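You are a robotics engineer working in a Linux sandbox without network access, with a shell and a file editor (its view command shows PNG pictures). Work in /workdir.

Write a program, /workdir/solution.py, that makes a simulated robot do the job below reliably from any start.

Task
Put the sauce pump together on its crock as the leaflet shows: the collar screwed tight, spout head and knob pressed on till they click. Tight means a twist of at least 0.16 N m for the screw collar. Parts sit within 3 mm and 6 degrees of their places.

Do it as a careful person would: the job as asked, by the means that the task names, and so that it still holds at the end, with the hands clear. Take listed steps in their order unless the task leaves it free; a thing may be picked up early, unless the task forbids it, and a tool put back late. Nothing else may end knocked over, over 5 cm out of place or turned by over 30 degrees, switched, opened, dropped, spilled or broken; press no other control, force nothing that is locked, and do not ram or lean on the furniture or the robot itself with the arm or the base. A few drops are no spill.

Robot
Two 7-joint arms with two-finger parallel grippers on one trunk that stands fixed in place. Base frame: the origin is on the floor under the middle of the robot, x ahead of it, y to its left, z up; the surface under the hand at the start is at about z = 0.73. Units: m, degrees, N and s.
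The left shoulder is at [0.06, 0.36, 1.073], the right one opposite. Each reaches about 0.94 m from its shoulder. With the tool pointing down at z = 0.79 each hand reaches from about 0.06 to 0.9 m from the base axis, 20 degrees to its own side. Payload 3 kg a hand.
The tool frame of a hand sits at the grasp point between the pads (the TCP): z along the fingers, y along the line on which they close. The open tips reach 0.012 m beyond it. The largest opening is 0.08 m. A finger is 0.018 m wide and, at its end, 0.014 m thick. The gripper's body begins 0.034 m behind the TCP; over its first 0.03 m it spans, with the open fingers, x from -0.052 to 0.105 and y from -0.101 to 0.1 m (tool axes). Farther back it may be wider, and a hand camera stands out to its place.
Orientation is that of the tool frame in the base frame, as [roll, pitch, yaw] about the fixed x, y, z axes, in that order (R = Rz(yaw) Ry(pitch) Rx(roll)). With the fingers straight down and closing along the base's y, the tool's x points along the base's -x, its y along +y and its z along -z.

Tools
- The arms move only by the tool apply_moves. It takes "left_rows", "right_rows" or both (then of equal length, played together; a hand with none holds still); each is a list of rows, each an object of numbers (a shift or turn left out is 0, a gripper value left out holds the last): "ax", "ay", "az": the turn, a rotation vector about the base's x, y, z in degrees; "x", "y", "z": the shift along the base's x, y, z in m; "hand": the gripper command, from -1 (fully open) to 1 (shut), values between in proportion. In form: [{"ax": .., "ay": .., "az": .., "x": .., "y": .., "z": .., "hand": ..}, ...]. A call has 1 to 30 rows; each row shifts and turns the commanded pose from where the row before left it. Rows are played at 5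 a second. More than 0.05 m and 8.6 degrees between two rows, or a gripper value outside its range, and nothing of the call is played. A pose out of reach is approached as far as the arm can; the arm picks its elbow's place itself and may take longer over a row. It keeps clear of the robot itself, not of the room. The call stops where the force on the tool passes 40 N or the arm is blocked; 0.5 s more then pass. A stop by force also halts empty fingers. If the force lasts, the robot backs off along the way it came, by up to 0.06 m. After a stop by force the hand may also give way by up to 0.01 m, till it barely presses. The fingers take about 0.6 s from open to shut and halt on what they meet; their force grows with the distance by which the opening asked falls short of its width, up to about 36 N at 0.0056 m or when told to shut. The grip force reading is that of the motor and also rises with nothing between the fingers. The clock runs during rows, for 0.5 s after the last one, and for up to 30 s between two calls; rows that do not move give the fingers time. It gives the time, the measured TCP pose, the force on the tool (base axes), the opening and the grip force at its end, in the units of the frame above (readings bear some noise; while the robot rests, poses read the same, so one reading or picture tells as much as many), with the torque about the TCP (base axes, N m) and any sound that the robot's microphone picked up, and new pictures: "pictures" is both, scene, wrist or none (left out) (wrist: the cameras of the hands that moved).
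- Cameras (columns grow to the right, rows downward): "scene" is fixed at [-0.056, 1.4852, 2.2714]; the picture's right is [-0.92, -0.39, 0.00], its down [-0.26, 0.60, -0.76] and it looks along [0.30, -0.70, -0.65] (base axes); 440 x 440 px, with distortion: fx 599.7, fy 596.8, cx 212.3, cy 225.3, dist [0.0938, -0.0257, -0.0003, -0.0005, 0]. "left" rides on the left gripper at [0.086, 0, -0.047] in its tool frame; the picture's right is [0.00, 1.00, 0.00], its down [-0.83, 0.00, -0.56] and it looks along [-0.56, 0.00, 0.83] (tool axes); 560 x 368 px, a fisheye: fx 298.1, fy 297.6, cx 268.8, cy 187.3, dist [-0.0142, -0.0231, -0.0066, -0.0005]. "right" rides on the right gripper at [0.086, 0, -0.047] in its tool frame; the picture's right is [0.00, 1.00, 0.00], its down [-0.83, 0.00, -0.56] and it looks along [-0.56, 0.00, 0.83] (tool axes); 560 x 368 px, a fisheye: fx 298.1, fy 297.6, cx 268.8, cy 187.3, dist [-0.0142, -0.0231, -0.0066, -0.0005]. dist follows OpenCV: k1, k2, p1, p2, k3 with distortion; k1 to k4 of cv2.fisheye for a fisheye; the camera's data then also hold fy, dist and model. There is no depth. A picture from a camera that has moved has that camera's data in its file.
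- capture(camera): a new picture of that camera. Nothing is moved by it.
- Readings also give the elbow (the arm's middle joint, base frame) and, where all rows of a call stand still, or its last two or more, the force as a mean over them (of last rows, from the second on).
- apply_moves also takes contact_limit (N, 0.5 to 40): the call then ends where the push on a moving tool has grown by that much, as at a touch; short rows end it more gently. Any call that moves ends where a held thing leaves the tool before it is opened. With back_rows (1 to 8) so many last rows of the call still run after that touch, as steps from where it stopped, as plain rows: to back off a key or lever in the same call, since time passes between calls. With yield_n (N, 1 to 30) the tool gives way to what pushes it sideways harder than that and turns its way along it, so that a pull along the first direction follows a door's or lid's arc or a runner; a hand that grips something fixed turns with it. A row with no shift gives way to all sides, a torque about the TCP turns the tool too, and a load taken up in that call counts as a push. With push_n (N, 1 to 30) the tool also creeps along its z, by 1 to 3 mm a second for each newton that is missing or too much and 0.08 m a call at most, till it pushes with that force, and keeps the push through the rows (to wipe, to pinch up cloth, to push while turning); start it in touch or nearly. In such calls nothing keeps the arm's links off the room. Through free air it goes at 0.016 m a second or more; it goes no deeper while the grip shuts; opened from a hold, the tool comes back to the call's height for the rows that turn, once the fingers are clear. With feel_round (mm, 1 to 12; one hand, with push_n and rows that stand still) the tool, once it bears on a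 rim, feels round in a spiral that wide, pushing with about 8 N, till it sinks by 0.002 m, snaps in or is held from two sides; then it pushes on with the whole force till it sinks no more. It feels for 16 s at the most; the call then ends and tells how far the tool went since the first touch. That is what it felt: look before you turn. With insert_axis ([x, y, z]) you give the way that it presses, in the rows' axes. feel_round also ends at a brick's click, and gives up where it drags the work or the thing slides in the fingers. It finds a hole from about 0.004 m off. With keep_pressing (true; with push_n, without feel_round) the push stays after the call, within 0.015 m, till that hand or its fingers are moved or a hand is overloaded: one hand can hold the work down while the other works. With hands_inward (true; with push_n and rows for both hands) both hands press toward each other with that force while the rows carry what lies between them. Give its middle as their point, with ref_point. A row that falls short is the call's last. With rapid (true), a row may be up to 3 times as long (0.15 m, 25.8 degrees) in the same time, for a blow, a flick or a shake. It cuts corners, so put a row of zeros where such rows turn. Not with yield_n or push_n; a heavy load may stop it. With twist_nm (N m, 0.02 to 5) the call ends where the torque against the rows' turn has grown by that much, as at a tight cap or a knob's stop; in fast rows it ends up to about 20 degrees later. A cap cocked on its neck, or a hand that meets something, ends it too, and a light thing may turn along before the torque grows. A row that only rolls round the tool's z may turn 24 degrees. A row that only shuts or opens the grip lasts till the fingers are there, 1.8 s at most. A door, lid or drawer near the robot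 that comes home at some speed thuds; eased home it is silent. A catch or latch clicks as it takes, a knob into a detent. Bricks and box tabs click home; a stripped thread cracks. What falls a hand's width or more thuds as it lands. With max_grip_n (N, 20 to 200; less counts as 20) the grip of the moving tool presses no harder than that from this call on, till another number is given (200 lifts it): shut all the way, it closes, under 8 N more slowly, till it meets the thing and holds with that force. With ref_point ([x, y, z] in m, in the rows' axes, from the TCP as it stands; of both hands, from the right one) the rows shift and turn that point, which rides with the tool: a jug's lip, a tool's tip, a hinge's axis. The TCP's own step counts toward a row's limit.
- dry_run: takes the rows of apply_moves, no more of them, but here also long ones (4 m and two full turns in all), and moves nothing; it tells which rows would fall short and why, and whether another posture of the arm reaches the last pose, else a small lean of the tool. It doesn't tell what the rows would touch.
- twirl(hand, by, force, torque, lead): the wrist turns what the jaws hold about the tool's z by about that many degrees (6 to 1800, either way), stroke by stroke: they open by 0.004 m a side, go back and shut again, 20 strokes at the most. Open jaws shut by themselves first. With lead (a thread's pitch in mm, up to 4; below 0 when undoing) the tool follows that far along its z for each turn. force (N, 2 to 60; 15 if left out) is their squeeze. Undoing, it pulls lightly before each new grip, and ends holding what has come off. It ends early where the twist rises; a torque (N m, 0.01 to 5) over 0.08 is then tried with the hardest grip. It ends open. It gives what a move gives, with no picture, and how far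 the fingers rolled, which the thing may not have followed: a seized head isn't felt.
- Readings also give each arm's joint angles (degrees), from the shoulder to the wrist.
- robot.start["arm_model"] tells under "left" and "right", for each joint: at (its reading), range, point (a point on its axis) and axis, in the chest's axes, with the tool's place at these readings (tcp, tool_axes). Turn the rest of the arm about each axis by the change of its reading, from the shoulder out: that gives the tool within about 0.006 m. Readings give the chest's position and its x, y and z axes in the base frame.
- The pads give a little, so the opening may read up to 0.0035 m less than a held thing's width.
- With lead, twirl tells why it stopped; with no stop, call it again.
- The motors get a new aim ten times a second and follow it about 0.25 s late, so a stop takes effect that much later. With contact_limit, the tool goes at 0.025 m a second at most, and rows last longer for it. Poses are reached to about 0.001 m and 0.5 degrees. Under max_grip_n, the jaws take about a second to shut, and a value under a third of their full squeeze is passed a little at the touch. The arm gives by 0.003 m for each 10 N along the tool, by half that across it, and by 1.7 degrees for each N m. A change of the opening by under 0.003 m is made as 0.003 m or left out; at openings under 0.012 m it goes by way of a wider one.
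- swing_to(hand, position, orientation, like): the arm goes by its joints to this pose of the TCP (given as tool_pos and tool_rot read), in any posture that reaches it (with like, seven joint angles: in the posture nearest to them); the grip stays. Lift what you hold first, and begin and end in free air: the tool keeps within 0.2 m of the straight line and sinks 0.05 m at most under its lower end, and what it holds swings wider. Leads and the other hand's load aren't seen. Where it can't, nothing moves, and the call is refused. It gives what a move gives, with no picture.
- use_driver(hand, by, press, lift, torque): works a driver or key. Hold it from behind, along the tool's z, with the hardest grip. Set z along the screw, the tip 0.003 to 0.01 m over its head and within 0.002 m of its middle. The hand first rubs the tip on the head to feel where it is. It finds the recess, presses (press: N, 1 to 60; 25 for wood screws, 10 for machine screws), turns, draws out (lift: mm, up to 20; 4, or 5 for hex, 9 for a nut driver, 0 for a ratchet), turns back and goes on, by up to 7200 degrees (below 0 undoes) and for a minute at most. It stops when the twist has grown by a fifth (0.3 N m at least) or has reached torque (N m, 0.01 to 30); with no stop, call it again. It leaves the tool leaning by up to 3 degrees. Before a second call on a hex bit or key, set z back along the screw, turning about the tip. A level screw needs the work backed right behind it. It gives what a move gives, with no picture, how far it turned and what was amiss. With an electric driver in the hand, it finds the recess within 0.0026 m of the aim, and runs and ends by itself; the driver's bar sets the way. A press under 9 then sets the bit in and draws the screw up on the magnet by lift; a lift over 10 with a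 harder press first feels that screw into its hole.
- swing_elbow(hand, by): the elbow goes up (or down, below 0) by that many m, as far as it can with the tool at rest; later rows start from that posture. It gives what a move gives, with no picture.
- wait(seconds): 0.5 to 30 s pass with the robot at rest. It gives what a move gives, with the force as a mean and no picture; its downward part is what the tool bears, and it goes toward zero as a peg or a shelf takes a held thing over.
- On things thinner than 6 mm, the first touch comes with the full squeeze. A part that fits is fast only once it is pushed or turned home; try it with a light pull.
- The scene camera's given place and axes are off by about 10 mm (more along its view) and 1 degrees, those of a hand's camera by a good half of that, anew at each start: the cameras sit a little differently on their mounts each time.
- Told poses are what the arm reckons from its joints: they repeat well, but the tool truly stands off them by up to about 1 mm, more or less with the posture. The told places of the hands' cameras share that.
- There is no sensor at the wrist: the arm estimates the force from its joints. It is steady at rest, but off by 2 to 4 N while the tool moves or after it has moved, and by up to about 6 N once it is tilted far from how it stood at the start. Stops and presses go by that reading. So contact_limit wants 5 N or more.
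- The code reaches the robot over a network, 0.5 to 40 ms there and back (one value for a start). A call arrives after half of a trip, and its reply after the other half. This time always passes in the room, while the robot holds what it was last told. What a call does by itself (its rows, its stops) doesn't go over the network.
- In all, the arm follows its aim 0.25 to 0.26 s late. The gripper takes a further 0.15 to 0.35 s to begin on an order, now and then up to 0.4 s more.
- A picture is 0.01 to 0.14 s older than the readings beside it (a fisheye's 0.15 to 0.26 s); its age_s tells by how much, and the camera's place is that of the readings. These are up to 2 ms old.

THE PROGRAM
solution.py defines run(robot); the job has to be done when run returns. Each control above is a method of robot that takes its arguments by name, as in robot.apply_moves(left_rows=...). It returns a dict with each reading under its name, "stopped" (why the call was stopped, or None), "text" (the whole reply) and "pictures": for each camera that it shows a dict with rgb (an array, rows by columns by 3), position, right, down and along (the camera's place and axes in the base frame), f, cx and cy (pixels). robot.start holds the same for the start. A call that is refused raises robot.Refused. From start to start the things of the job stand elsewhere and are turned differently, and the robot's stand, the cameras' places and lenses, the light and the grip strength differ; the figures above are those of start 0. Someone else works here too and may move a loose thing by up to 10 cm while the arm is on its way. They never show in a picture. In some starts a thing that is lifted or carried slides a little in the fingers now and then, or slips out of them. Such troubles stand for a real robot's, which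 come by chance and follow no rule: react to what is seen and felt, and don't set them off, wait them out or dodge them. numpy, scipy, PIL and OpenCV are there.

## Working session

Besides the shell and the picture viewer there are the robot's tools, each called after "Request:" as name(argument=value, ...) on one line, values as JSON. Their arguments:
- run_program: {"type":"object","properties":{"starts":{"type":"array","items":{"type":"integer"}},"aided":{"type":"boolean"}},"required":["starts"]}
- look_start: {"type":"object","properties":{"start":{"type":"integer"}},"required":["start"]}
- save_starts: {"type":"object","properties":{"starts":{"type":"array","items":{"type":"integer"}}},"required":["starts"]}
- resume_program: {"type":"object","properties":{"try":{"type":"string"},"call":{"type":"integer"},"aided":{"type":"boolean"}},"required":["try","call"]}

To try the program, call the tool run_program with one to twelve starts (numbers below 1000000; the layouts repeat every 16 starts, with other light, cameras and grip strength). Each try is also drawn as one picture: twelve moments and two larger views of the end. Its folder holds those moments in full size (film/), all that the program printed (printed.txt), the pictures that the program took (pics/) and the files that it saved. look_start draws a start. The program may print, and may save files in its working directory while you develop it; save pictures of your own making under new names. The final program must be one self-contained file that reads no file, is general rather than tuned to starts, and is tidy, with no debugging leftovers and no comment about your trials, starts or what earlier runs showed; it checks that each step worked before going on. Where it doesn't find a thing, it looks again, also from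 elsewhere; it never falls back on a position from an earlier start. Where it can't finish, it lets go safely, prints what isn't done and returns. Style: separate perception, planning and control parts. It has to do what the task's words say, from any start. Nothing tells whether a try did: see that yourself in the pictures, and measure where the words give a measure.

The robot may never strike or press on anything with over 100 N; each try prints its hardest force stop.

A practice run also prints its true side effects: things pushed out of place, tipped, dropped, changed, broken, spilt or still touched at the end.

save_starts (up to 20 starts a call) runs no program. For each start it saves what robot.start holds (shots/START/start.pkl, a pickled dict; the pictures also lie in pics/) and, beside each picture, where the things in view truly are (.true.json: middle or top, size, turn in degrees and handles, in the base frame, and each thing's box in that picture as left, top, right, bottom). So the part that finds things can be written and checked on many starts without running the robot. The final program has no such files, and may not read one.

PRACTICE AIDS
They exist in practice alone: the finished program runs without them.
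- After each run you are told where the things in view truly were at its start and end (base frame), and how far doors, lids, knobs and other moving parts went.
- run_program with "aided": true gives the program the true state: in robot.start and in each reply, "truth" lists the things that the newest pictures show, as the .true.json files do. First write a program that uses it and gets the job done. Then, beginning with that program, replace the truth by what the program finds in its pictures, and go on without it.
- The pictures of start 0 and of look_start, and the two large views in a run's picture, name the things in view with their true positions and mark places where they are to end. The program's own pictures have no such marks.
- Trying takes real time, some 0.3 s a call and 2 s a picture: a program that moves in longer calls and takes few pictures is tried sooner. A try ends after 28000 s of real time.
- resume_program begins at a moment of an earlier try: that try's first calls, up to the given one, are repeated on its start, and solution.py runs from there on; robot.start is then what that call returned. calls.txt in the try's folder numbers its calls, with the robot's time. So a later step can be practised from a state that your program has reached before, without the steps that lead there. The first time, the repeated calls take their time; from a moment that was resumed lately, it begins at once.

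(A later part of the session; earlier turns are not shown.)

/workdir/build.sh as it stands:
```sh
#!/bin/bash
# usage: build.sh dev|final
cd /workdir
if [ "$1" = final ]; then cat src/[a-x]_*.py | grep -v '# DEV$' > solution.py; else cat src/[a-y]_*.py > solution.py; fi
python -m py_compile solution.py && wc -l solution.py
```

```bash
cd /workdir; ./build.sh final && python dev/unused.py; grep -n -i -E "trace\(|compare\(|truth|DEV|pickle|open\(|start [0-9]|trial" solution.py | grep -v "\.open(\|def open" | head; cp solution.py dev/final_v2.py
```

```text
2045 solution.py
once: []
attr never read set()
long []
dev []
```

```bash
cd /workdir; cat src/e_plan.py
```

```text
# ======================================================================================
# Planning
# ======================================================================================

@dataclass(frozen=True)
class Step:
    """One step of the leaflet. Heights are those of the part's underside over the crock's."""
    shape: Shape
    guide: Shape    # the fitted part that it goes into or onto
    way: str        # "set", "drop", "screw" or "snap"
    entry: float    # where it comes level with the guide's top
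    touch: float    # where it first bears on the pump; for a drop, the height of the finger tips
    seat: float     # where it ends
    width: float    # its width between the fingers
    tips: float     # how far over its underside the finger tips take it
    foot: float = None      # how far from its underside the fingers reach when it has fallen over, at least
    aside: float = 0.0      # how far from its axis the fingers take it


STEPS = (
    Step(LID, CROCK, "set", entry=0.105, touch=0.098, seat=0.098, width=0.040, tips=0.012),
    Step(BARREL, LID, "set", entry=0.126, touch=0.016, seat=0.016, width=0.032, tips=0.116, foot=0.020),
    Step(BALL, BARREL, "drop", entry=0.143, touch=0.145, seat=0.019, width=0.018, tips=0.002),
    Step(SPRING, BARREL, "drop", entry=0.143, touch=0.145, seat=0.040, width=0.025, tips=0.043, foot=0.019),
    Step(PLUNGER, BARREL, "set", entry=0.143, touch=0.100, seat=0.100, width=0.012, tips=0.056, foot=0.035),
    Step(COLLAR, PLUNGER, "screw", entry=0.188, touch=0.121, seat=0.112, width=0.050, tips=0.023, foot=0.017),
    Step(HEAD, PLUNGER, "snap", entry=0.188, touch=0.181, seat=0.176, width=0.034, tips=0.005, foot=0.011),
    Step(KNOB, HEAD, "snap", entry=0.211, touch=0.203, seat=0.202, width=0.040, tips=0.003, foot=0.006),
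)
TOP_GRIPS = {HEAD: replace(STEPS[-2], width=0.009, tips=0.0275),    # only to move a part; the head by its pin
             KNOB: replace(STEPS[-1], tips=0.009)}
WALL_GRIP = Step(CROCK, None, "set", entry=0.0, touch=0.0, seat=0.0, width=0.007, tips=0.087, aside=0.05)
LAST_LOW_STEP = STEPS[4]    # after it the pump is tall enough to hinder the hand
THREAD_PITCH, CROCK_SHIFT = 0.003, 0.036

SIDES = {"left": 1, "right": -1}
DOWN = np.diag([-1.0, 1.0, -1.0])
CAMERA = np.array([0.086, 0.0, -0.047])
FULL_OPENING, GRASP_SLACK, PALM_BEHIND = 0.08, 0.014, 0.034
WRIST_BACK, WRIST_ASIDE, UPPER_ARM, FOREARM, ARM_RADIUS = 0.207, 0.088, 0.327, 0.392, 0.056
ROLL_RANGE, SWIVEL = (-192.0, 102.0), 28.0
TILTS = (0, 5, -5, 10, -10, 15, -13, -16, 20, 25, 30, 40)
STEEPEST, MEETING_PLACE = 55, np.array([0.55, 0.0, 1.11])
HAND_BOXES = (((-0.021, 0.021), (-0.102, 0.102), (-0.070, -0.034)),     # body
              ((-0.026, 0.026), (-0.102, 0.102), (-0.112, -0.070)),
              ((-0.032, 0.032), (-0.090, 0.090), (-0.160, -0.112)),     # flange
              ((0.070, 0.112), (-0.016, 0.016), (-0.083, -0.034)),      # camera
              ((0.030, 0.070), (-0.008, 0.008), (-0.110, -0.060)),
              ((-0.055, -0.021), (-0.018, 0.018), (-0.112, -0.040)))    # cable


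@dataclass(frozen=True)
class Pose:
    """A tool pose with a level closing axis. Yaw isn't wrapped; a tilt over zero raises the camera."""
    pos: np.ndarray
    yaw: float = 0.0
    tilt: float = 0.0

    @property
    def rot(self):
        return turn("ZY", [self.yaw, self.tilt]) @ DOWN

    def shifted(self, shift):
        return replace(self, pos=self.pos + shift)

    def at_height(self, z):
        return self.shifted((z - self.pos[2]) * UP)

    def toward(self, goal, step=0.04):
        """Evenly spaced poses up to a goal, each within a row of the last."""
        shift, yaw, tilt = goal.pos - self.pos, goal.yaw - self.yaw, goal.tilt - self.tilt
        count = int(max(np.linalg.norm(shift) / step, np.hypot(yaw, tilt) / 7.5)) + 1
        return [Pose(self.pos + share * shift, self.yaw + share * yaw, self.tilt + share * tilt)
                for share in np.arange(1, count + 1) / count]

    def carrying(self, held):
        """Where a body is that has the given pose in the tool frame."""
        return Body(held.shape, self.pos + self.rot @ held.pos, self.rot @ held.rot)


def in_tool(body, pos, rot):
    return Body(body.shape, (body.pos - pos) @ rot, rot.T @ body.rot)


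def box_points(boxes, spacing):
    """Points on the faces of boxes."""
    points = []
    for box in boxes:
        sides = [np.linspace(a, b, 2 + int(abs(b - a) / spacing)) for a, b in box]
        grid = np.stack(np.meshgrid(*sides, indexing="ij"), -1)
        outer = np.ones(grid.shape[:3], bool)
        outer[1:-1, 1:-1, 1:-1] = False
        points.append(grid[outer])
    return np.concatenate(points)


def box_gap(points, boxes):
    """How far the points keep from the boxes."""
    low, high = np.min(boxes, 2), np.max(boxes, 2)
    return np.linalg.norm(np.clip(points[:, None], low, high) - points[:, None], axis=2).min()


PALM, OPEN_FINGERS = box_points(HAND_BOXES, 0.011), box_points(finger_boxes(FULL_OPENING), 1.0)


def shoulder(side):
    return np.array([0.06, 0.36 * SIDES[side], 1.073])


def wrist_roll(side, pose):
    """About the angle that the arm's last joint has at this pose."""
    return SIDES[side] * (pose.yaw - heading(pose.pos - WRIST_BACK * pose.rot[:, 2] - shoulder(side)))


def yaw_for_roll(side, pos, roll):
    return heading(pos - shoulder(side)) + SIDES[side] * roll


def wrist_centre(side, pose):
    axis = pose.rot[:, 2]
    wrist = pose.pos - WRIST_BACK * axis
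    back = shoulder(side) - wrist
    return wrist + WRIST_ASIDE * unit(back - axis * np.dot(back, axis))


def spare_reach(side, pose):
    return UPPER_ARM + FOREARM - np.linalg.norm(wrist_centre(side, pose) - shoulder(side))


def arm_balls(side, pose):
    """Middles of the balls that cover the wrist and the forearm, which bulges toward the other arm.
    As the arm picks its elbow's place itself, the wrist may swivel some way round the tool's axis."""
    wrist, axis = wrist_centre(side, pose), pose.rot[:, 2]
    span = min(np.linalg.norm(wrist - shoulder(side)), UPPER_ARM + FOREARM)
    along = unit(wrist - shoulder(side))
    left = unit(np.cross(UP, along))
    ahead = (span ** 2 + UPPER_ARM ** 2 - FOREARM ** 2) / (2 * span)
    elbow = shoulder(side) + ahead * along + np.sqrt(max(UPPER_ARM ** 2 - ahead ** 2, 0.0)) * np.cross(along, left)
    flange, bulge, balls = pose.pos - WRIST_BACK * axis, -0.085 * SIDES[side] * left, []
    for swivel in Rotation.from_rotvec(np.outer([-SWIVEL, 0.0, SWIVEL], axis), degrees=True):
        joint, cheek = flange + swivel.apply([wrist - flange, wrist + bulge - flange])
        corners = np.array([pose.pos - 0.14 * axis, flange, joint, cheek, (cheek + elbow) / 2, elbow])
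        balls.extend(np.linspace(corners[:-1], corners[1:], 5, endpoint=False))
    return np.vstack(balls)


def tip_drop(tilt):
    """How far the finger tips reach below the middle of the pads."""
    return 0.007 * np.cos(np.radians(tilt)) + 0.009 * abs(np.sin(np.radians(tilt)))


def grasp_pose(step, body, yaw, tilt):
    """The tool pose that takes a part. One that lies sets the yaw, give or take half turns."""
    if body.fallen:
        pose = Pose(body.pos, yaw + body.lies * wrap(2 * (body.heading - yaw)) / 2, tilt)
        pose = pose.shifted((step.foot - tip_drop(angle_between(pose.rot[:, 2], body.axis))) * body.axis)
        pose = pose.at_height(max(pose.pos[2], TABLE + 0.0015 + tip_drop(tilt)))
    else:
        pose = Pose(body.at(step.tips + tip_drop(tilt)), yaw, tilt)
    return pose.shifted(pose.rot @ ([0.0, step.aside, 0.0] - PAD_MIDDLE))


def headroom(body, grasp):
    """How far over a grasp the tool is when the finger tips are level with the part's top."""
    return body.top - grasp.pos[2] + PAD_MIDDLE[2] + tip_drop(grasp.tilt)


def upright_tilt(held):
    """The tilt of the tool that brings a held part upright."""
    axis = DOWN @ held.axis
    return float(-np.degrees(np.arctan2(axis[0], axis[2])))


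def holding_pose(held, place, yaw):
    """The tool pose with this yaw that holds a part upright with its underside at a place."""
    pose = Pose(place, yaw, upright_tilt(held))
    return pose.shifted(-pose.rot @ held.pos)


def meeting(side, step, held):
    """The poses at which a hand offers a fallen part and the other takes it by its top; None if they would touch."""
    lean = wrap(upright_tilt(held) + 40) - 40
    toward = -SIDES[side] * (90 if lean < 0 else 130)
    offer = Pose(MEETING_PLACE, toward if lean < 0 else wrap(toward + 180), lean / 2)
    grip = TOP_GRIPS.get(step.shape, step)
    take = Pose(offer.carrying(held).at(grip.tips + tip_drop(0)), wrap(toward + 180), -abs(lean) / 2)
    take = take.shifted(-take.rot @ PAD_MIDDLE)
    hand = offer.pos + np.vstack([PALM, box_points(finger_boxes(step.width), 0.003)]) @ offer.rot.T
    hand = (hand - take.pos) @ take.rot
    room = min(box_gap(hand, HAND_BOXES) - 0.005, box_gap(hand, finger_boxes(step.width)))
    return (offer, take) if room > 0.001 else None


def release_height(step, held):
    """How high over the crock's underside the held part's is when it is let go or first bears."""
    if step.way != "drop":
        return step.touch
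    pose = Pose(held.pos, 0.0, upright_tilt(held))
    return step.touch + (pose.rot @ (held.pos - PAD_MIDDLE))[2] + tip_drop(pose.tilt)


@dataclass
class Transfer:
    """How to take a part and where to bring it: onto the pump, to a better spot or to the other hand."""
    grip: Step
    side: str
    grasp: Pose
    place: Pose
    cost: float
    spot: Body = None


def cheapest(transfers):
    return min(filter(None, transfers), key=lambda transfer: transfer.cost, default=None)


class Planner:
    """Chooses arms and tool poses by a cost that counts tilt, narrow gaps and a stretched arm."""
    AWKWARD, ASKEW = 60, 15

    def __init__(self, scene):
        self.scene = scene
        self.shunned = []   # (side, pose, extra cost) of poses that turned out badly

    # ---- reach and room

    def travel_height(self, pose, held=None):
        """The height at which the tool and what it holds pass over everything."""
        tallest = max([TABLE + BARREL.height] + [body.top for body in self.scene.bodies()])
        points = [PALM, OPEN_FINGERS] + ([held.surface()] if held else [])
        return tallest + 0.025 - (np.vstack(points) @ pose.rot[2]).min()

    def over(self, pose, held=None):
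        return pose.at_height(max(pose.pos[2], self.travel_height(pose, held)))

    def route(self, side, start, goal, held):
        """Poses on the way between two, clear over everything and drawn in where the arm would be too short."""
        poses = [self.over(pose, held) for pose in start.toward(goal, 0.036)[:-1]]
        inward = [unit((shoulder(side) - pose.pos) * [1, 1, 0]) for pose in poses]
        return [pose.shifted(1.2 * max(0.01 - spare_reach(side, pose), 0.0) * way) for pose, way in zip(poses, inward)]

    def strain(self, side, pose, height):
        """The cost of reaching a pose and the place over it at the given height."""
        spare = min(spare_reach(side, pose), spare_reach(side, pose.at_height(height)))
        roll = wrist_roll(side, pose)
        if (spare < 0.005 or not ROLL_RANGE[0] <= roll <= ROLL_RANGE[1] or abs(pose.tilt) > STEEPEST
                or SIDES[side] * pose.pos[1] < -0.25):
            return np.inf
        shun = sum(cost for arm, bad, cost in self.shunned if arm == side and abs(pose.tilt - bad.tilt) < 4
                   and abs(pose.yaw - bad.yaw) < 12 and np.hypot(*(pose.pos - bad.pos)[:2]) < 0.02)
        return 25000 * max(0.035 - spare, 0.0) ** 2 + 0.02 * abs(roll + 30) + shun

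    def crowding(self, side, pose, grip, solids, part):
        """The cost of the hand's and the arm's nearness to the solids, the table, the clutter and the part."""
        def fingers(opening, spacing):
            return pose.pos + box_points(finger_boxes(opening), spacing) @ pose.rot.T

        palm, own = pose.pos + PALM @ pose.rot.T, columns([part])
        hand = np.vstack([palm, fingers(grip.width + GRASP_SLACK, 0.005)])
        near = solids[np.hypot(*(solids[:, :2] - pose.pos[:2]).T) < solids[:, 2] + 0.2]
        room = min(gap(hand, near).min(), gap(arm_balls(side, pose), solids).min() - ARM_RADIUS,
                   palm[:, 2].min() - TABLE, gap(palm, own).min() + 0.005)
        if part.shape.spout and grip in STEPS:
            jaws = np.vstack([fingers(grip.width - 0.002, 0.003), fingers(grip.width + GRASP_SLACK, 0.003)])
            room = min(room, 2 * gap(jaws, own[own[:, 2] == part.shape.spout[0][0]]).min())
        if room < 0.003:
            return np.inf
        edge, depth = self.scene.clutter.nearness(hand)
        return 2e5 * max(0.016 - room, 0.0) ** 2 + min(2e5 * max(0.012 - edge, 0.0) ** 2, 100) + 1000 * depth

    # ---- grasping and placing

    def grasps(self, grip, body, favoured, tilts=TILTS):
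        """Ways to take a part that are in reach and clear, as (cost, side, pose), tilt by tilt."""
        solids = columns(self.scene.bodies(without=body.shape))
        rolls = np.arange(ROLL_RANGE[0] + 2, ROLL_RANGE[1], 140 if body.lies else 3)
        for tilt in tilts:
            height, found = self.travel_height(Pose(body.pos, 0.0, tilt)) + grip.tips, []
            for side, roll in itertools.product(SIDES, rolls):
                pose = grasp_pose(grip, body, yaw_for_roll(side, body.pos, roll), tilt)
                cost = self.strain(side, pose, height)
                if np.isfinite(cost):
                    cost += self.crowding(side, pose, grip, solids, body) + abs(tilt) + 4 * (side != favoured)
                    found.append((cost, side, pose))
            yield sorted((grasp for grasp in found if np.isfinite(grasp[0])), key=itemgetter(0))

    def placing(self, side, grip, held, goal, askew=np.inf):
        """The best pose to hold a part at a goal, with its cost; missing the goal's heading costs as given."""
        solids = columns(self.scene.bodies(without=held.shape))
        off_axis = np.hypot(*(solids[:, :2] - goal.pos[:2]).T) > 0.006
        solids = solids[off_axis | (solids[:, 2] > goal.shape.radius + 0.02)]
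        yaws = [(yaw_for_roll(side, goal.pos, roll), 0.0) for roll in np.arange(ROLL_RANGE[0] + 10, ROLL_RANGE[1], 15)]
        if held.shape.spout:
            aligned = wrap(goal.heading - holding_pose(held, goal.pos, 0.0).carrying(held).heading)
            yaws = [(aligned + turns, 0.0) for turns in (-360, 0, 360)] + [(yaw, askew) for yaw, _ in yaws]
        poses = [(holding_pose(held, goal.pos, yaw), extra) for yaw, extra in yaws]
        height, best = self.travel_height(poses[0][0], held), (np.inf, None)
        options = [(self.strain(side, pose, height) + extra, pose) for pose, extra in poses]
        for cost, pose in sorted(options, key=itemgetter(0)):
            if cost < best[0]:
                cost += self.crowding(side, pose, grip, solids, pose.carrying(held))
                best = min(best, (cost, pose), key=itemgetter(0))
        return best

    def fitting(self, side, step, held):
        """The best pose to hold a part on the pump, with its cost. A spout can be turned afterwards."""
        place = self.scene.fitted(step.guide).pos * [1, 1, 0] + (TABLE + release_height(step, held)) * UP
        return self.placing(side, step, held, Body(step.shape, place, turn("z", self.scene.label)), self.ASKEW)

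    def direct(self, step, body, favoured):
        """The best way to bring a part onto the pump in one grasp, or None."""
        best, placings = None, {}
        for tilt, grasps in zip(TILTS, self.grasps(step, body, favoured)):
            for cost, side, pose in grasps:
                if best and cost >= best.cost:
                    break
                key = (side, pose.tilt, pose.yaw if step.shape.spout else 0)
                if key not in placings:
                    placings[key] = self.fitting(side, step, in_tool(body, pose.pos, pose.rot))
                more, place = placings[key]
                best = cheapest([best, place and Transfer(step, side, pose, place, cost + more)])
            if best and best.cost <= abs(tilt) + 5:
                break
        return best

    def gatherings(self, step, favoured):
        """Ways to take a fallen part so that the other hand can take it over, the best first."""
        body = self.scene.loose[step.shape]
        grips = [replace(step, foot=foot) for foot in np.arange(step.foot, step.tips - 0.005, 0.015)] or [step]
        grasps = [(cost + 150 * abs(grip.foot - step.shape.height / 2), grip, side, pose) for grip in grips
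                  for found in self.grasps(grip, body, favoured) for cost, side, pose in found]
        for cost, grip, side, pose in sorted(grasps, key=itemgetter(0)):
            poses = meeting(side, grip, in_tool(body, pose.pos, pose.rot))
            if poses:
                yield Transfer(grip, side, pose, poses[0], cost)

    def free_spots(self, shape):
        """Roomy places on the table near the middle of the work area, the best first."""
        spots = table_grid(((0.50, 0.76), (-0.24, 0.25)), 0.02).reshape(-1, 3)
        solids = columns(self.scene.bodies(without=shape))
        room = np.minimum(gap(spots, solids), self.scene.clutter.room_at(spots))
        merit = np.minimum(room, 0.11) - 0.15 * np.hypot(spots[:, 0] - 0.6, spots[:, 1])
        for i in np.argsort(-merit)[:32:2]:
            for degrees in range(0, 360, 45) if shape.spout else [0]:
                spot = on_table(shape, spots[i], degrees)
                foot = spot.surface()
                if min(gap(foot, solids).min(), self.scene.clutter.room_at(foot).min()) > 0.025:
                    yield spot

    def setting_aside(self, side, grip, held):
        """A free spot for the held part and the pose that puts it there, or None."""
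        spots = itertools.islice(self.free_spots(held.shape), 16)
        options = [(*self.placing(side, grip, held, spot), spot) for spot in spots]
        _, place, spot = min(options, key=itemgetter(0), default=(np.inf, None, None))
        return place and (spot, place)

    def foresee(self, step):
        """A planner for the scene as it will be at a later step."""
        later = copy.copy(self)
        scene = later.scene = copy.copy(self.scene)
        scene.pump, scene.loose = list(scene.pump), dict(scene.loose)
        for earlier in STEPS[:STEPS.index(step)]:
            if scene.loose.pop(earlier.shape, None):
                scene.pump.append(Body(earlier.shape, scene.pump[0].pos + earlier.seat * UP, turn("z", scene.label)))
        return later

    def by_way_of_table(self, step, favoured):
        """The best way to move a part now to a spot from where it can go on in its turn, or None."""
        body, later, best = self.scene.loose[step.shape], self.foresee(step), None
        grips = [step, TOP_GRIPS[HEAD]] if step.shape is HEAD else [step]
        grasps = [(cost + 15 * (grip is not step), grip, side, pose) for grip in grips
                  for found in self.grasps(grip, body, favoured) for cost, side, pose in found[:3]]
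        grasps = sorted(grasps, key=itemgetter(0))[:6]
        for spot in itertools.islice(self.free_spots(step.shape), 12) if grasps else ():
            later.scene.loose[step.shape] = spot
            onward = later.direct(step, spot, favoured)
            for cost, grip, side, pose in grasps if onward else ():
                more, place = self.placing(side, grip, in_tool(body, pose.pos, pose.rot), spot)
                total = cost + more + onward.cost + 15
                best = cheapest([best, place and Transfer(grip, side, pose, place, total, spot)])
            if best and best.cost < grasps[0][0] + 0.65 * self.AWKWARD:
                break
        return best

    def transfer(self, step, favoured, relay=True):
        """The way to get a part onto the pump in its turn: directly or by way of a better spot, or None."""
        best = self.foresee(step).direct(step, self.scene.loose[step.shape], favoured)
        if not best or relay and best.cost > self.AWKWARD:
            best = cheapest([best, self.by_way_of_table(step, favoured)])
        return best

    # ---- making room

    def hardship(self, step):
        """What a step is going to cost at best. The late parts can be moved before the plunger goes in."""
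        if step.way == "screw" and not self.foresee(STEPS[-1]).screwing():
            return np.inf
        best = self.foresee(min(step, LAST_LOW_STEP, key=STEPS.index)).transfer(step, None)
        best = best or self.foresee(step).transfer(step, None)
        return best.cost if best else np.inf

    def making_room(self):
        """If the crock stands too much in the way or too far off: the arm, grasp and small shift that help most."""
        costs = {step: self.hardship(step) for step in STEPS}
        crock, best, bound = self.scene.pump[0], None, max(costs.values()) - self.AWKWARD
        trace("hardship", [round(c) if np.isfinite(c) else c for c in costs.values()])  # DEV
        if bound < self.AWKWARD:
            return None
        grasps = sorted(itertools.chain(*self.grasps(WALL_GRIP, crock, None, TILTS[:6])), key=itemgetter(0))
        solids, clutter = columns(self.scene.loose.values()), self.scene.clutter
        hardest_first = sorted(costs, key=costs.get)[::-1]
        for degrees in (180, 150, 210, 120, 240, 90, 270, 60, 300):
            shift = CROCK_SHIFT * turn("z", degrees)[:, 0]
            later, wall = self.foresee(STEPS[0]), crock.shifted(shift).surface()
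            later.scene.pump = [crock.shifted(shift)]
            way = next(((side, pose, shift) for _, side, pose in grasps if np.isfinite(
                self.strain(side, pose.shifted(shift), self.travel_height(pose))
                + self.crowding(side, pose.shifted(shift), WALL_GRIP, solids, crock.shifted(shift)))), None)
            if way and min(gap(wall, solids).min(), clutter.room_at(wall).min()) > 0.008:
                under = list(itertools.takewhile(lambda cost: cost < bound, map(later.hardship, hardest_first)))
                if len(under) == len(STEPS):
                    best, bound = way, max(under) - 10
                    if bound < self.AWKWARD:
                        break
        trace("room", best, bound)  # DEV
        return best

    # ---- working on the pump

    def turning(self, step, twist, favoured):
        """A grasp on the pump's top part, as (side, pose, twist), with as much of the twist as the wrist allows."""
        body = self.scene.fitted(step.shape)
        for share in (1.0, 0.5, 0.25):
            for _, side, pose in itertools.chain.from_iterable(self.grasps(step, body, favoured)):
                on_the_way = pose.toward(grasp_pose(step, body, pose.yaw + share * twist, pose.tilt))
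                if all(np.isfinite(self.strain(side, later, self.travel_height(pose))) for later in on_the_way):
                    return side, pose, share * twist
        return None

    def screwing(self):
        """The arm that best reaches the collar from straight above, or None."""
        collar = self.scene.fitted(COLLAR)
        poses = {side: Pose(collar.at(0.04), yaw_for_roll(side, collar.pos, -30)) for side in SIDES}
        costs = {side: self.strain(side, pose, self.travel_height(pose)) for side, pose in poses.items()}
        side = min(costs, key=costs.get)
        return side if np.isfinite(costs[side]) else None

    def looking(self, point, azimuths, sides, distance, tilts):
        """The arm and pose to look at a point from about one of the given azimuths and a distance, or None."""
        options, heights = [], {tilt: self.travel_height(Pose(point, 0.0, tilt)) for tilt in tilts}
        for side, azimuth, swerve, tilt, nearer in itertools.product(
                sides, azimuths, (0, 20, -20, 45, -45, 90, -90, 135, -135), tilts, (0.0, min(distance, 0.04))):
            yaw = yaw_for_roll(side, point, -45)
            pose = Pose(point, yaw + wrap(azimuth + swerve - 180 - yaw), tilt)
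            pose = pose.shifted(-pose.rot @ CAMERA - (distance - nearer) * turn("z", pose.yaw)[:, 0])
            pose = pose.at_height(max(heights[tilt], point[2] + 0.04))
            cost = self.strain(side, pose, pose.pos[2]) + abs(swerve) / 2 + abs(tilt) + 200 * nearer
            if np.isfinite(cost):
                depth = self.scene.clutter.nearness(pose.pos + PALM @ pose.rot.T)[1]
                options.append((cost + 1000 * depth + 12 * (side != sides[0]), side, pose))
        return min(options, key=itemgetter(0))[1:] if options else None
```

Request:
run_program(starts=[3000,3001,3002,3003,3004,3005,3006,3007,3008,3009,3010,3011], aided=false)

```text
start 3000: the program ran to its end; ended at 631 s after 396 calls; force stops 0; side effects: none; picture: runs/048_start3000/film.png
truly, at the start (base frame, m): sauce crock middle [0.656, -0.032, 0.782], turned -140.0 degrees; crock lid middle [0.728, 0.134, 0.744], turned 148.0 degrees; pump barrel middle [0.79, -0.136, 0.794], turned 163.0 degrees; valve ball middle [0.532, -0.081, 0.739], turned 30.0 degrees; pump spring middle [0.605, 0.169, 0.76], turned 44.0 degrees; pump plunger middle [0.512, -0.005, 0.774], turned 42.0 degrees; screw collar middle [0.579, 0.094, 0.747], turned -85.0 degrees; spout head middle [0.684, -0.222, 0.747], turned 143.0 degrees; push knob middle [0.494, 0.183, 0.74], turned -172.0 degrees; crank grip middle [0.6, 0.325, 0.752], turned -90.0 degrees; small parts board middle [0.55, -0.187, 0.742], turned -90.0 degrees; crank nut middle [0.67, 0.325, 0.741], turned -90.0 degrees; churn crank middle [0.55, 0.435, 0.753], turned -90.0 degrees; can lid middle [0.65, 0.43, 0.743], turned -90.0 degrees; large tier middle [0.56, -0.397, 0.743], turned -90.0 degrees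; fountain basin middle [0.73, -0.382, 0.745], turned -90.0 degrees
truly, at the end (base frame, m): sauce crock middle [0.658, -0.032, 0.782], turned -145.0 degrees; crock lid middle [0.658, -0.033, 0.842], turned 96.0 degrees; pump plunger middle [0.659, -0.033, 0.874], turned 5.0 degrees; screw collar middle [0.658, -0.033, 0.859], turned -131.0 degrees; spout head middle [0.64, -0.006, 0.924], turned -145.0 degrees; push knob middle [0.659, -0.033, 0.942], turned 71.0 degrees; tier spacer middle [0.54, -0.527, 0.738], turned -90.0 degrees; churn crank middle [0.55, 0.435, 0.753], turned -90.0 degrees; large tier middle [0.56, -0.397, 0.743], turned -90.0 degrees; tier spacer middle [0.54, -0.607, 0.738], turned -90.0 degrees; crank grip middle [0.6, 0.325, 0.752], turned -90.0 degrees; can lid middle [0.65, 0.43, 0.743], turned -90.0 degrees; churn bridge middle [0.65, 0.54, 0.737], turned 0.0 degrees
The pump is put together.

start 3001: the program ran to its end; ended at 666 s after 384 calls; force stops 0; side effects: none; picture: runs/048_start3001/film.png
truly, at the start (base frame, m): sauce crock middle [0.596, -0.046, 0.782], turned 99.0 degrees; crock lid middle [0.641, 0.145, 0.744], turned -7.0 degrees; pump barrel middle [0.664, -0.256, 0.794], turned -133.0 degrees; valve ball middle [0.573, -0.297, 0.739], turned 53.0 degrees; pump spring middle [0.697, -0.196, 0.76], turned -57.0 degrees; pump plunger middle [0.77, -0.2, 0.774], turned -57.0 degrees; screw collar middle [0.708, 0.002, 0.747], turned 175.0 degrees; spout head middle [0.775, -0.107, 0.747], turned 82.0 degrees; push knob middle [0.528, 0.164, 0.74], turned -75.0 degrees; small parts board middle [0.55, -0.187, 0.742], turned -90.0 degrees; large tier middle [0.56, -0.397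, 0.743], turned -90.0 degrees; crank grip middle [0.6, 0.325, 0.752], turned -90.0 degrees; crank nut middle [0.67, 0.325, 0.741], turned -90.0 degrees; fountain basin middle [0.73, -0.382, 0.745], turned -90.0 degrees; tier spacer middle [0.54, -0.527, 0.738], turned -90.0 degrees; can lid middle [0.65, 0.43, 0.743], turned -90.0 degrees
truly, at the end (base frame, m): sauce crock middle [0.597, -0.046, 0.782], turned 97.0 degrees; crock lid middle [0.596, -0.046, 0.842], turned -21.0 degrees; pump plunger middle [0.596, -0.046, 0.874], turned -65.0 degrees; screw collar middle [0.596, -0.046, 0.859], turned 165.0 degrees; spout head middle [0.628, -0.043, 0.923], turned 96.0 degrees; push knob middle [0.596, -0.046, 0.942], turned -121.0 degrees; tier spacer middle [0.54, -0.527, 0.738], turned -90.0 degrees; churn crank middle [0.55, 0.435, 0.753], turned -90.0 degrees; large tier middle [0.56, -0.397, 0.743], turned -90.0 degrees; tier spacer middle [0.54, -0.607, 0.738], turned -90.0 degrees; crank grip middle [0.6, 0.325, 0.752], turned -90.0 degrees; can lid middle [0.65, 0.43, 0.743], turned -90.0 degrees; churn bridge middle [0.65, 0.54, 0.737], turned 0.0 degrees
The pump is put together.

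start 3002: the program ran to its end; ended at 661 s after 390 calls; force stops 0; side effects: none; picture: runs/048_start3002/film.png
truly, at the start (base frame, m): sauce crock middle [0.552, -0.03, 0.782], turned -97.0 degrees; crock lid middle [0.662, 0.128, 0.744], turned 80.0 degrees; pump barrel middle [0.696, -0.212, 0.794], turned 116.0 degrees; valve ball middle [0.673, -0.053, 0.739], turned -161.0 degrees; pump spring middle [0.755, -0.108, 0.76], turned 95.0 degrees; pump plunger middle [0.754, -0.19, 0.774], turned -170.0 degrees; screw collar middle [0.536, 0.15, 0.747], turned 61.0 degrees; spout head middle [0.763, 0.008, 0.747], turned 175.0 degrees; push knob middle [0.521, 0.081, 0.74], turned -180.0 degrees; small parts board middle [0.55, -0.187, 0.742], turned -90.0 degrees; crank grip middle [0.6, 0.325, 0.752], turned -90.0 degrees; crank nut middle [0.67, 0.325, 0.741], turned -90.0 degrees; large tier middle [0.56, -0.397, 0.743], turned -90.0 degrees; can lid middle [0.65, 0.43, 0.743], turned -90.0 degrees; fountain basin middle [0.73, -0.382, 0.745], turned -90.0 degrees; churn crank middle [0.55, 0.435, 0.753], turned -90.0 degrees
truly, at the end (base frame, m): sauce crock middle [0.553, -0.03, 0.782], turned -98.0 degrees; crock lid middle [0.553, -0.029, 0.842], turned 59.0 degrees; pump plunger middle [0.552, -0.029, 0.874], turned 172.0 degrees; screw collar middle [0.553, -0.029, 0.859], turned 46.0 degrees; spout head middle [0.521, -0.025, 0.924], turned -98.0 degrees; push knob middle [0.553, -0.029, 0.942], turned -149.0 degrees; tier spacer middle [0.54, -0.527, 0.738], turned -90.0 degrees; churn crank middle [0.55, 0.435, 0.753], turned -90.0 degrees; large tier middle [0.56, -0.397, 0.743], turned -90.0 degrees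; tier spacer middle [0.54, -0.607, 0.738], turned -90.0 degrees; crank grip middle [0.6, 0.325, 0.752], turned -90.0 degrees; can lid middle [0.65, 0.43, 0.743], turned -90.0 degrees; churn bridge middle [0.65, 0.54, 0.737], turned 0.0 degrees
The pump is put together.

start 3003: the program ran to its end; ended at 654 s after 380 calls; force stops 0; side effects: none; picture: runs/048_start3003/film.png
truly, at the start (base frame, m): sauce crock middle [0.534, 0.07, 0.782], turned 82.0 degrees; crock lid middle [0.754, 0.132, 0.744], turned 101.0 degrees; pump barrel middle [0.774, -0.108, 0.794], turned 67.0 degrees; valve ball middle [0.715, -0.003, 0.739], turned -176.0 degrees; pump spring middle [0.612, -0.053, 0.76], turned 31.0 degrees; pump plunger middle [0.589, -0.307, 0.774], turned -49.0 degrees; screw collar middle [0.633, -0.149, 0.747], turned -6.0 degrees; spout head middle [0.507, -0.064, 0.747], turned -168.0 degrees; push knob middle [0.629, 0.19, 0.74], turned -43.0 degrees; small parts board middle [0.55, -0.187, 0.742], turned -90.0 degrees; fountain basin middle [0.73, -0.382, 0.745], turned -90.0 degrees; crank grip middle [0.6, 0.325, 0.752], turned -90.0 degrees; large tier middle [0.56, -0.397, 0.743], turned -90.0 degrees; crank nut middle [0.67, 0.325, 0.741], turned -90.0 degrees; churn crank middle [0.55, 0.435, 0.753], turned -90.0 degrees; can lid middle [0.65, 0.43, 0.743], turned -90.0 degrees
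truly, at the end (base frame, m): sauce crock middle [0.532, 0.069, 0.782], turned 80.0 degrees; crock lid middle [0.532, 0.068, 0.842], turned 77.0 degrees; pump plunger middle [0.532, 0.069, 0.874], turned -40.0 degrees; screw collar middle [0.532, 0.068, 0.859], turned 14.0 degrees; spout head middle [0.563, 0.062, 0.923], turned 79.0 degrees; push knob middle [0.532, 0.069, 0.942], turned -168.0 degrees; tier spacer middle [0.54, -0.527, 0.738], turned -90.0 degrees; churn crank middle [0.55, 0.435, 0.753], turned -90.0 degrees; large tier middle [0.56, -0.397, 0.743], turned -90.0 degrees; tier spacer middle [0.54, -0.607, 0.738], turned -90.0 degrees; crank grip middle [0.6, 0.325, 0.752], turned -90.0 degrees; can lid middle [0.65, 0.43, 0.743], turned -90.0 degrees; churn bridge middle [0.65, 0.54, 0.737], turned 0.0 degrees
The pump is put together.

start 3004: the program ran to its end; ended at 735 s after 426 calls; force stops 0; side effects: none; picture: runs/048_start3004/film.png
truly, at the start (base frame, m): sauce crock middle [0.662, 0.137, 0.782], turned -27.0 degrees; crock lid middle [0.655, 0.295, 0.744], turned 105.0 degrees; pump barrel middle [0.767, 0.016, 0.794], turned -104.0 degrees; valve ball middle [0.51, 0.055, 0.739], turned -91.0 degrees; pump spring middle [0.743, -0.051, 0.76], turned -133.0 degrees; pump plunger middle [0.627, -0.085, 0.774], turned -87.0 degrees; screw collar middle [0.659, -0.011, 0.747], turned -36.0 degrees; spout head middle [0.51, 0.131, 0.747], turned -59.0 degrees; push knob middle [0.491, 0.265, 0.74], turned -36.0 degrees; crank grip middle [0.6, 0.475, 0.752], turned -90.0 degrees; large tier middle [0.56, -0.247, 0.743], turned -90.0 degrees; fountain basin middle [0.73, -0.233, 0.745], turned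 -90.0 degrees; small parts board middle [0.55, -0.038, 0.742], turned -90.0 degrees; crank nut middle [0.67, 0.475, 0.741], turned -90.0 degrees; tier spacer middle [0.54, -0.378, 0.738], turned -90.0 degrees; churn crank middle [0.55, 0.585, 0.753], turned -90.0 degrees
truly, at the end (base frame, m): sauce crock middle [0.663, 0.138, 0.782], turned -29.0 degrees; crock lid middle [0.663, 0.138, 0.842], turned 77.0 degrees; pump plunger middle [0.664, 0.138, 0.874], turned -93.0 degrees; screw collar middle [0.663, 0.138, 0.86], turned -37.0 degrees; spout head middle [0.649, 0.11, 0.923], turned -28.0 degrees; push knob middle [0.664, 0.138, 0.942], turned -90.0 degrees; tier spacer middle [0.54, -0.458, 0.738], turned -90.0 degrees; tier spacer middle [0.54, -0.378, 0.738], turned -90.0 degrees; crank grip middle [0.6, 0.475, 0.752], turned -90.0 degrees; churn crank middle [0.55, 0.585, 0.753], turned -90.0 degrees; can lid middle [0.65, 0.58, 0.743], turned -90.0 degrees; crank nut middle [0.67, 0.475, 0.741], turned -90.0 degrees; large tier middle [0.56, -0.247, 0.743], turned -90.0 degrees; fountain base middle [0.69, -0.417, 0.772], turned -90.0 degrees
Setback: the lid slipped out of the fingers
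The pump is put together.

start 3005: the program ran to its end; ended at 645 s after 385 calls; force stops 0; side effects: none; picture: runs/048_start3005/film.png
truly, at the start (base frame, m): sauce crock middle [0.598, 0.127, 0.782], turned 6.0 degrees; crock lid middle [0.686, 0.276, 0.744], turned 46.0 degrees; pump barrel middle [0.698, 0.106, 0.794], turned 103.0 degrees; valve ball middle [0.61, -0.099, 0.739], turned 149.0 degrees; pump spring middle [0.613, 0.011, 0.76], turned 21.0 degrees; pump plunger middle [0.754, -0.076, 0.774], turned -152.0 degrees; screw collar middle [0.541, 0.319, 0.747], turned -1.0 degrees; spout head middle [0.73, -0.017, 0.747], turned 85.0 degrees; push knob middle [0.538, 0.238, 0.74], turned 116.0 degrees; fountain basin middle [0.73, -0.233, 0.745], turned -90.0 degrees; large tier middle [0.56, -0.247, 0.743], turned -90.0 degrees; small parts board middle [0.55, -0.038, 0.742], turned -90.0 degrees; crank grip middle [0.6, 0.475, 0.752], turned -90.0 degrees; tier spacer middle [0.54, -0.378, 0.738], turned -90.0 degrees; fountain base middle [0.69, -0.417, 0.772], turned -90.0 degrees; churn crank middle [0.55, 0.585, 0.753], turned -90.0 degrees
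truly, at the end (base frame, m): sauce crock middle [0.6, 0.124, 0.782], turned 4.0 degrees; crock lid middle [0.6, 0.122, 0.842], turned 26.0 degrees; pump plunger middle [0.601, 0.122, 0.874], turned -150.0 degrees; screw collar middle [0.6, 0.122, 0.86], turned -16.0 degrees; spout head middle [0.603, 0.09, 0.923], turned 3.0 degrees; push knob middle [0.601, 0.122, 0.942], turned 106.0 degrees; tier spacer middle [0.54, -0.458, 0.738], turned -90.0 degrees; tier spacer middle [0.54, -0.378, 0.738], turned -90.0 degrees; crank grip middle [0.6, 0.475, 0.752], turned -90.0 degrees; churn crank middle [0.55, 0.585, 0.753], turned -90.0 degrees; can lid middle [0.65, 0.58, 0.743], turned -90.0 degrees; crank nut middle [0.67, 0.475, 0.741], turned -90.0 degrees; large tier middle [0.56, -0.247, 0.743], turned -90.0 degrees
The pump is put together.

start 3006: the program ran to its end; ended at 709 s after 412 calls; force stops 0; side effects: none; picture: runs/048_start3006/film.png
truly, at the start (base frame, m): sauce crock middle [0.702, 0.1, 0.782], turned -93.0 degrees; crock lid middle [0.785, 0.265, 0.744], turned -49.0 degrees; pump barrel middle [0.537, -0.107, 0.794], turned -67.0 degrees; valve ball middle [0.553, 0.267, 0.739], turned 91.0 degrees; pump spring middle [0.763, -0.002, 0.76], turned -119.0 degrees; pump plunger middle [0.727, -0.087, 0.774], turned -138.0 degrees; screw collar middle [0.635, 0.211, 0.747], turned -22.0 degrees; spout head middle [0.809, 0.118, 0.747], turned -171.0 degrees; push knob middle [0.61, 0.292, 0.74], turned -21.0 degrees; large tier middle [0.61, -0.247, 0.743], turned -90.0 degrees; fountain basin middle [0.78, -0.233, 0.745], turned -90.0 degrees; small parts board middle [0.6, -0.038, 0.742], turned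 -90.0 degrees; tier spacer middle [0.59, -0.378, 0.738], turned -90.0 degrees; crank grip middle [0.65, 0.475, 0.752], turned -90.0 degrees; fountain base middle [0.74, -0.417, 0.772], turned -90.0 degrees; crank nut middle [0.72, 0.475, 0.741], turned -90.0 degrees
truly, at the end (base frame, m): sauce crock middle [0.669, 0.103, 0.782], turned -100.0 degrees; crock lid middle [0.669, 0.101, 0.842], turned -80.0 degrees; pump plunger middle [0.67, 0.101, 0.874], turned -177.0 degrees; screw collar middle [0.669, 0.101, 0.859], turned -57.0 degrees; spout head middle [0.638, 0.107, 0.924], turned -101.0 degrees; push knob middle [0.67, 0.101, 0.942], turned -23.0 degrees; tier spacer middle [0.59, -0.458, 0.738], turned -90.0 degrees; tier spacer middle [0.59, -0.378, 0.738], turned -90.0 degrees; churn crank middle [0.6, 0.585, 0.753], turned -90.0 degrees; crank grip middle [0.65, 0.475, 0.752], turned -90.0 degrees
The pump is put together.

start 3007: the program ran to its end; ended at 648 s after 390 calls; force stops 0; side effects: none; picture: runs/048_start3007/film.png
truly, at the start (base frame, m): sauce crock middle [0.721, -0.011, 0.782], turned -62.0 degrees; crock lid middle [0.727, 0.157, 0.744], turned -103.0 degrees; pump barrel middle [0.735, -0.214, 0.794], turned -124.0 degrees; valve ball middle [0.643, -0.128, 0.739], turned -86.0 degrees; pump spring middle [0.6, 0.07, 0.76], turned -64.0 degrees; pump plunger middle [0.838, -0.267, 0.774], turned 19.0 degrees; screw collar middle [0.501, -0.037, 0.747], turned 76.0 degrees; spout head middle [0.739, -0.142, 0.747], turned -77.0 degrees; push knob middle [0.613, 0.132, 0.74], turned -43.0 degrees; large tier middle [0.56, -0.397, 0.743], turned -90.0 degrees; small parts board middle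 [0.55, -0.188, 0.742], turned -90.0 degrees; fountain basin middle [0.73, -0.383, 0.745], turned -90.0 degrees; tier spacer middle [0.54, -0.528, 0.738], turned -90.0 degrees; crank grip middle [0.6, 0.325, 0.752], turned -90.0 degrees; fountain base middle [0.69, -0.567, 0.772], turned -90.0 degrees; crank nut middle [0.67, 0.325, 0.741], turned -90.0 degrees
truly, at the end (base frame, m): sauce crock middle [0.721, -0.01, 0.782], turned -64.0 degrees; crock lid middle [0.72, -0.01, 0.842], turned -118.0 degrees; pump barrel middle [0.72, -0.01, 0.809], turned -112.0 degrees; valve ball middle [0.72, -0.01, 0.758], turned -89.0 degrees; pump spring middle [0.72, -0.01, 0.8], turned -128.0 degrees; pump plunger middle [0.72, -0.01, 0.874], turned -124.0 degrees; screw collar middle [0.72, -0.01, 0.86], turned 72.0 degrees; spout head middle [0.692, -0.024, 0.924], turned -64.0 degrees; push knob middle [0.72, -0.009, 0.942], turned -55.0 degrees; tier spacer middle [0.54, -0.528, 0.738], turned -90.0 degrees; churn crank middle [0.55, 0.435, 0.753], turned -90.0 degrees; large tier middle [0.56, -0.397, 0.743], turned -90.0 degrees; tier spacer middle [0.54, -0.608, 0.738], turned -90.0 degrees; crank grip middle [0.6, 0.325, 0.752], turned -90.0 degrees; can lid middle [0.65, 0.43, 0.743], turned -90.0 degrees; churn bridge middle [0.65, 0.54, 0.737], turned 0.0 degrees
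The pump is put together.

start 3008: the program ran to its end; ended at 750 s after 425 calls; force stops 0; side effects: none; picture: runs/048_start3008/film.png
truly, at the start (base frame, m): sauce crock middle [0.723, -0.07, 0.782], turned -4.0 degrees; crock lid middle [0.763, 0.222, 0.744], turned 38.0 degrees; pump barrel middle [0.66, 0.057, 0.794], turned -87.0 degrees; valve ball middle [0.863, -0.159, 0.739], turned 121.0 degrees; pump spring middle [0.53, -0.123, 0.76], turned 54.0 degrees; pump plunger middle [0.582, -0.047, 0.774], turned 165.0 degrees; screw collar middle [0.624, 0.195, 0.747], turned -126.0 degrees; spout head middle [0.555, 0.079, 0.747], turned -118.0 degrees; push knob middle [0.764, 0.104, 0.74], turned -103.0 degrees; small parts board middle [0.6, -0.137, 0.742], turned -90.0 degrees; large tier middle [0.61, -0.347, 0.743], turned -90.0 degrees; fountain basin middle [0.78, -0.332, 0.745], turned -90.0 degrees; tier spacer middle [0.59, -0.477, 0.738], turned -90.0 degrees; crank grip middle [0.65, 0.375, 0.752], turned -90.0 degrees; fountain base middle [0.74, -0.517, 0.772], turned -90.0 degrees
truly, at the end (base frame, m): sauce crock middle [0.729, -0.069, 0.782], turned -10.0 degrees; crock lid middle [0.729, -0.07, 0.842], turned 16.0 degrees; pump plunger middle [0.729, -0.07, 0.874], turned 109.0 degrees; screw collar middle [0.729, -0.07, 0.859], turned -134.0 degrees; spout head middle [0.724, -0.102, 0.923], turned -10.0 degrees; push knob middle [0.73, -0.07, 0.942], turned -119.0 degrees; tier spacer middle [0.59, -0.477, 0.738], turned -90.0 degrees; churn crank middle [0.6, 0.485, 0.753], turned -90.0 degrees; tier spacer middle [0.59, -0.557, 0.738], turned -90.0 degrees; large tier middle [0.61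, -0.347, 0.743], turned -90.0 degrees; crank grip middle [0.65, 0.375, 0.752], turned -90.0 degrees
The pump is put together.

start 3009: the program ran to its end; ended at 776 s after 433 calls; force stops 0; side effects: none; picture: runs/048_start3009/film.png
truly, at the start (base frame, m): sauce crock middle [0.696, 0.151, 0.782], turned 68.0 degrees; crock lid middle [0.557, 0.255, 0.744], turned 0.0 degrees; pump barrel middle [0.713, 0.034, 0.794], turned 87.0 degrees; valve ball middle [0.666, -0.113, 0.739], turned 160.0 degrees; pump spring middle [0.577, -0.2, 0.76], turned 42.0 degrees; pump plunger middle [0.566, 0.077, 0.774], turned -84.0 degrees; screw collar middle [0.537, 0.142, 0.747], turned 12.0 degrees; spout head middle [0.811, 0.023, 0.747], turned -123.0 degrees; push knob middle [0.827, 0.216, 0.74], turned -122.0 degrees; small parts board middle [0.6, -0.088, 0.742], turned -90.0 degrees; large tier middle [0.61, -0.297, 0.743], turned -90.0 degrees; fountain basin middle [0.78, -0.283, 0.745], turned -90.0 degrees; tier spacer middle [0.59, -0.428, 0.738], turned -90.0 degrees; crank grip middle [0.65, 0.425, 0.752], turned -90.0 degrees; fountain base middle [0.74, -0.467, 0.772], turned -90.0 degrees; crank nut middle [0.72, 0.425, 0.741], turned -90.0 degrees
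truly, at the end (base frame, m): sauce crock middle [0.695, 0.15, 0.782], turned 66.0 degrees; crock lid middle [0.694, 0.15, 0.842], turned -25.0 degrees; pump plunger middle [0.694, 0.15, 0.874], turned 175.0 degrees; screw collar middle [0.694, 0.15, 0.859], turned -4.0 degrees; spout head middle [0.723, 0.137, 0.923], turned 66.0 degrees; push knob middle [0.694, 0.15, 0.942], turned -149.0 degrees; tier spacer middle [0.59, -0.508, 0.738], turned -90.0 degrees; tier spacer middle [0.59, -0.428, 0.738], turned -90.0 degrees; churn crank middle [0.6, 0.535, 0.753], turned -90.0 degrees; crank grip middle [0.65, 0.425, 0.752], turned -90.0 degrees; large tier middle [0.61, -0.297, 0.743], turned -90.0 degrees
The pump is put together.

start 3010: the program ran to its end; ended at 666 s after 384 calls; force stops 0; side effects: none; picture: runs/048_start3010/film.png
truly, at the start (base frame, m): sauce crock middle [0.761, 0.058, 0.782], turned 141.0 degrees; crock lid middle [0.77, 0.219, 0.744], turned -114.0 degrees; pump barrel middle [0.845, -0.075, 0.794], turned 61.0 degrees; valve ball middle [0.56, 0.072, 0.739], turned -13.0 degrees; pump spring middle [0.67, -0.105, 0.76], turned 134.0 degrees; pump plunger middle [0.786, -0.19, 0.774], turned 71.0 degrees; screw collar middle [0.582, 0.177, 0.747], turned -108.0 degrees; spout head middle [0.729, -0.149, 0.747], turned 172.0 degrees; push knob middle [0.559, -0.015, 0.74], turned 25.0 degrees; small parts board middle [0.6, -0.138, 0.742], turned -90.0 degrees; large tier middle [0.61, -0.347, 0.743], turned -90.0 degrees; crank grip middle [0.65, 0.375, 0.752], turned -90.0 degrees; fountain basin middle [0.78, -0.333, 0.745], turned -90.0 degrees; crank nut middle [0.72, 0.375, 0.741],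 turned -90.0 degrees; tier spacer middle [0.59, -0.478, 0.738], turned -90.0 degrees; churn crank middle [0.6, 0.485, 0.753], turned -90.0 degrees
truly, at the end (base frame, m): sauce crock middle [0.763, 0.055, 0.782], turned 139.0 degrees; crock lid middle [0.764, 0.054, 0.842], turned -133.0 degrees; pump plunger middle [0.764, 0.054, 0.874], turned 46.0 degrees; screw collar middle [0.764, 0.054, 0.859], turned -118.0 degrees; spout head middle [0.785, 0.079, 0.924], turned 139.0 degrees; push knob middle [0.764, 0.054, 0.942], turned -8.0 degrees; tier spacer middle [0.59, -0.478, 0.738], turned -90.0 degrees; churn crank middle [0.6, 0.485, 0.753], turned -90.0 degrees; tier spacer middle [0.59, -0.558, 0.738], turned -90.0 degrees; large tier middle [0.61, -0.347, 0.743], turned -90.0 degrees; crank grip middle [0.65, 0.375, 0.752], turned -90.0 degrees
The pump is put together.

start 3011: the program ran to its end; ended at 686 s after 382 calls; force stops 0; side effects: none; picture: runs/048_start3011/film.png
truly, at the start (base frame, m): sauce crock middle [0.742, 0.069, 0.782], turned 72.0 degrees; crock lid middle [0.703, 0.211, 0.744], turned 90.0 degrees; pump barrel middle [0.494, -0.056, 0.794], turned -47.0 degrees; valve ball middle [0.722, -0.182, 0.739], turned -113.0 degrees; pump spring middle [0.561, -0.071, 0.76], turned -33.0 degrees; pump plunger middle [0.615, -0.049, 0.774], turned -135.0 degrees; screw collar middle [0.53, 0.107, 0.747], turned -96.0 degrees; spout head middle [0.736, -0.076, 0.747], turned 156.0 degrees; push knob middle [0.513, 0.014, 0.74], turned -74.0 degrees; crank grip middle [0.6, 0.325, 0.752], turned -90.0 degrees; crank nut middle [0.67, 0.325, 0.741], turned -90.0 degrees; can lid middle [0.65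, 0.43, 0.743], turned -90.0 degrees; churn crank middle [0.55, 0.435, 0.753], turned -90.0 degrees; small parts board middle [0.55, -0.188, 0.742], turned -90.0 degrees; churn bridge middle [0.65, 0.54, 0.737], turned 0.0 degrees; large tier middle [0.56, -0.397, 0.743], turned -90.0 degrees
truly, at the end (base frame, m): sauce crock middle [0.744, 0.068, 0.782], turned 70.0 degrees; crock lid middle [0.743, 0.067, 0.842], turned -32.0 degrees; pump plunger middle [0.744, 0.068, 0.874], turned -162.0 degrees; screw collar middle [0.743, 0.067, 0.859], turned -105.0 degrees; spout head middle [0.774, 0.057, 0.923], turned 70.0 degrees; push knob middle [0.744, 0.068, 0.942], turned -47.0 degrees; tier spacer middle [0.54, -0.528, 0.738], turned -90.0 degrees; churn crank middle [0.55, 0.435, 0.753], turned -90.0 degrees; large tier middle [0.56, -0.397, 0.743], turned -90.0 degrees; tier spacer middle [0.54, -0.608, 0.738], turned -90.0 degrees; crank grip middle [0.6, 0.325, 0.752], turned -90.0 degrees; can lid middle [0.65, 0.43, 0.743], turned -90.0 degrees; churn bridge middle [0.65, 0.54, 0.737], turned 0.0 degrees
The pump is put together.
```

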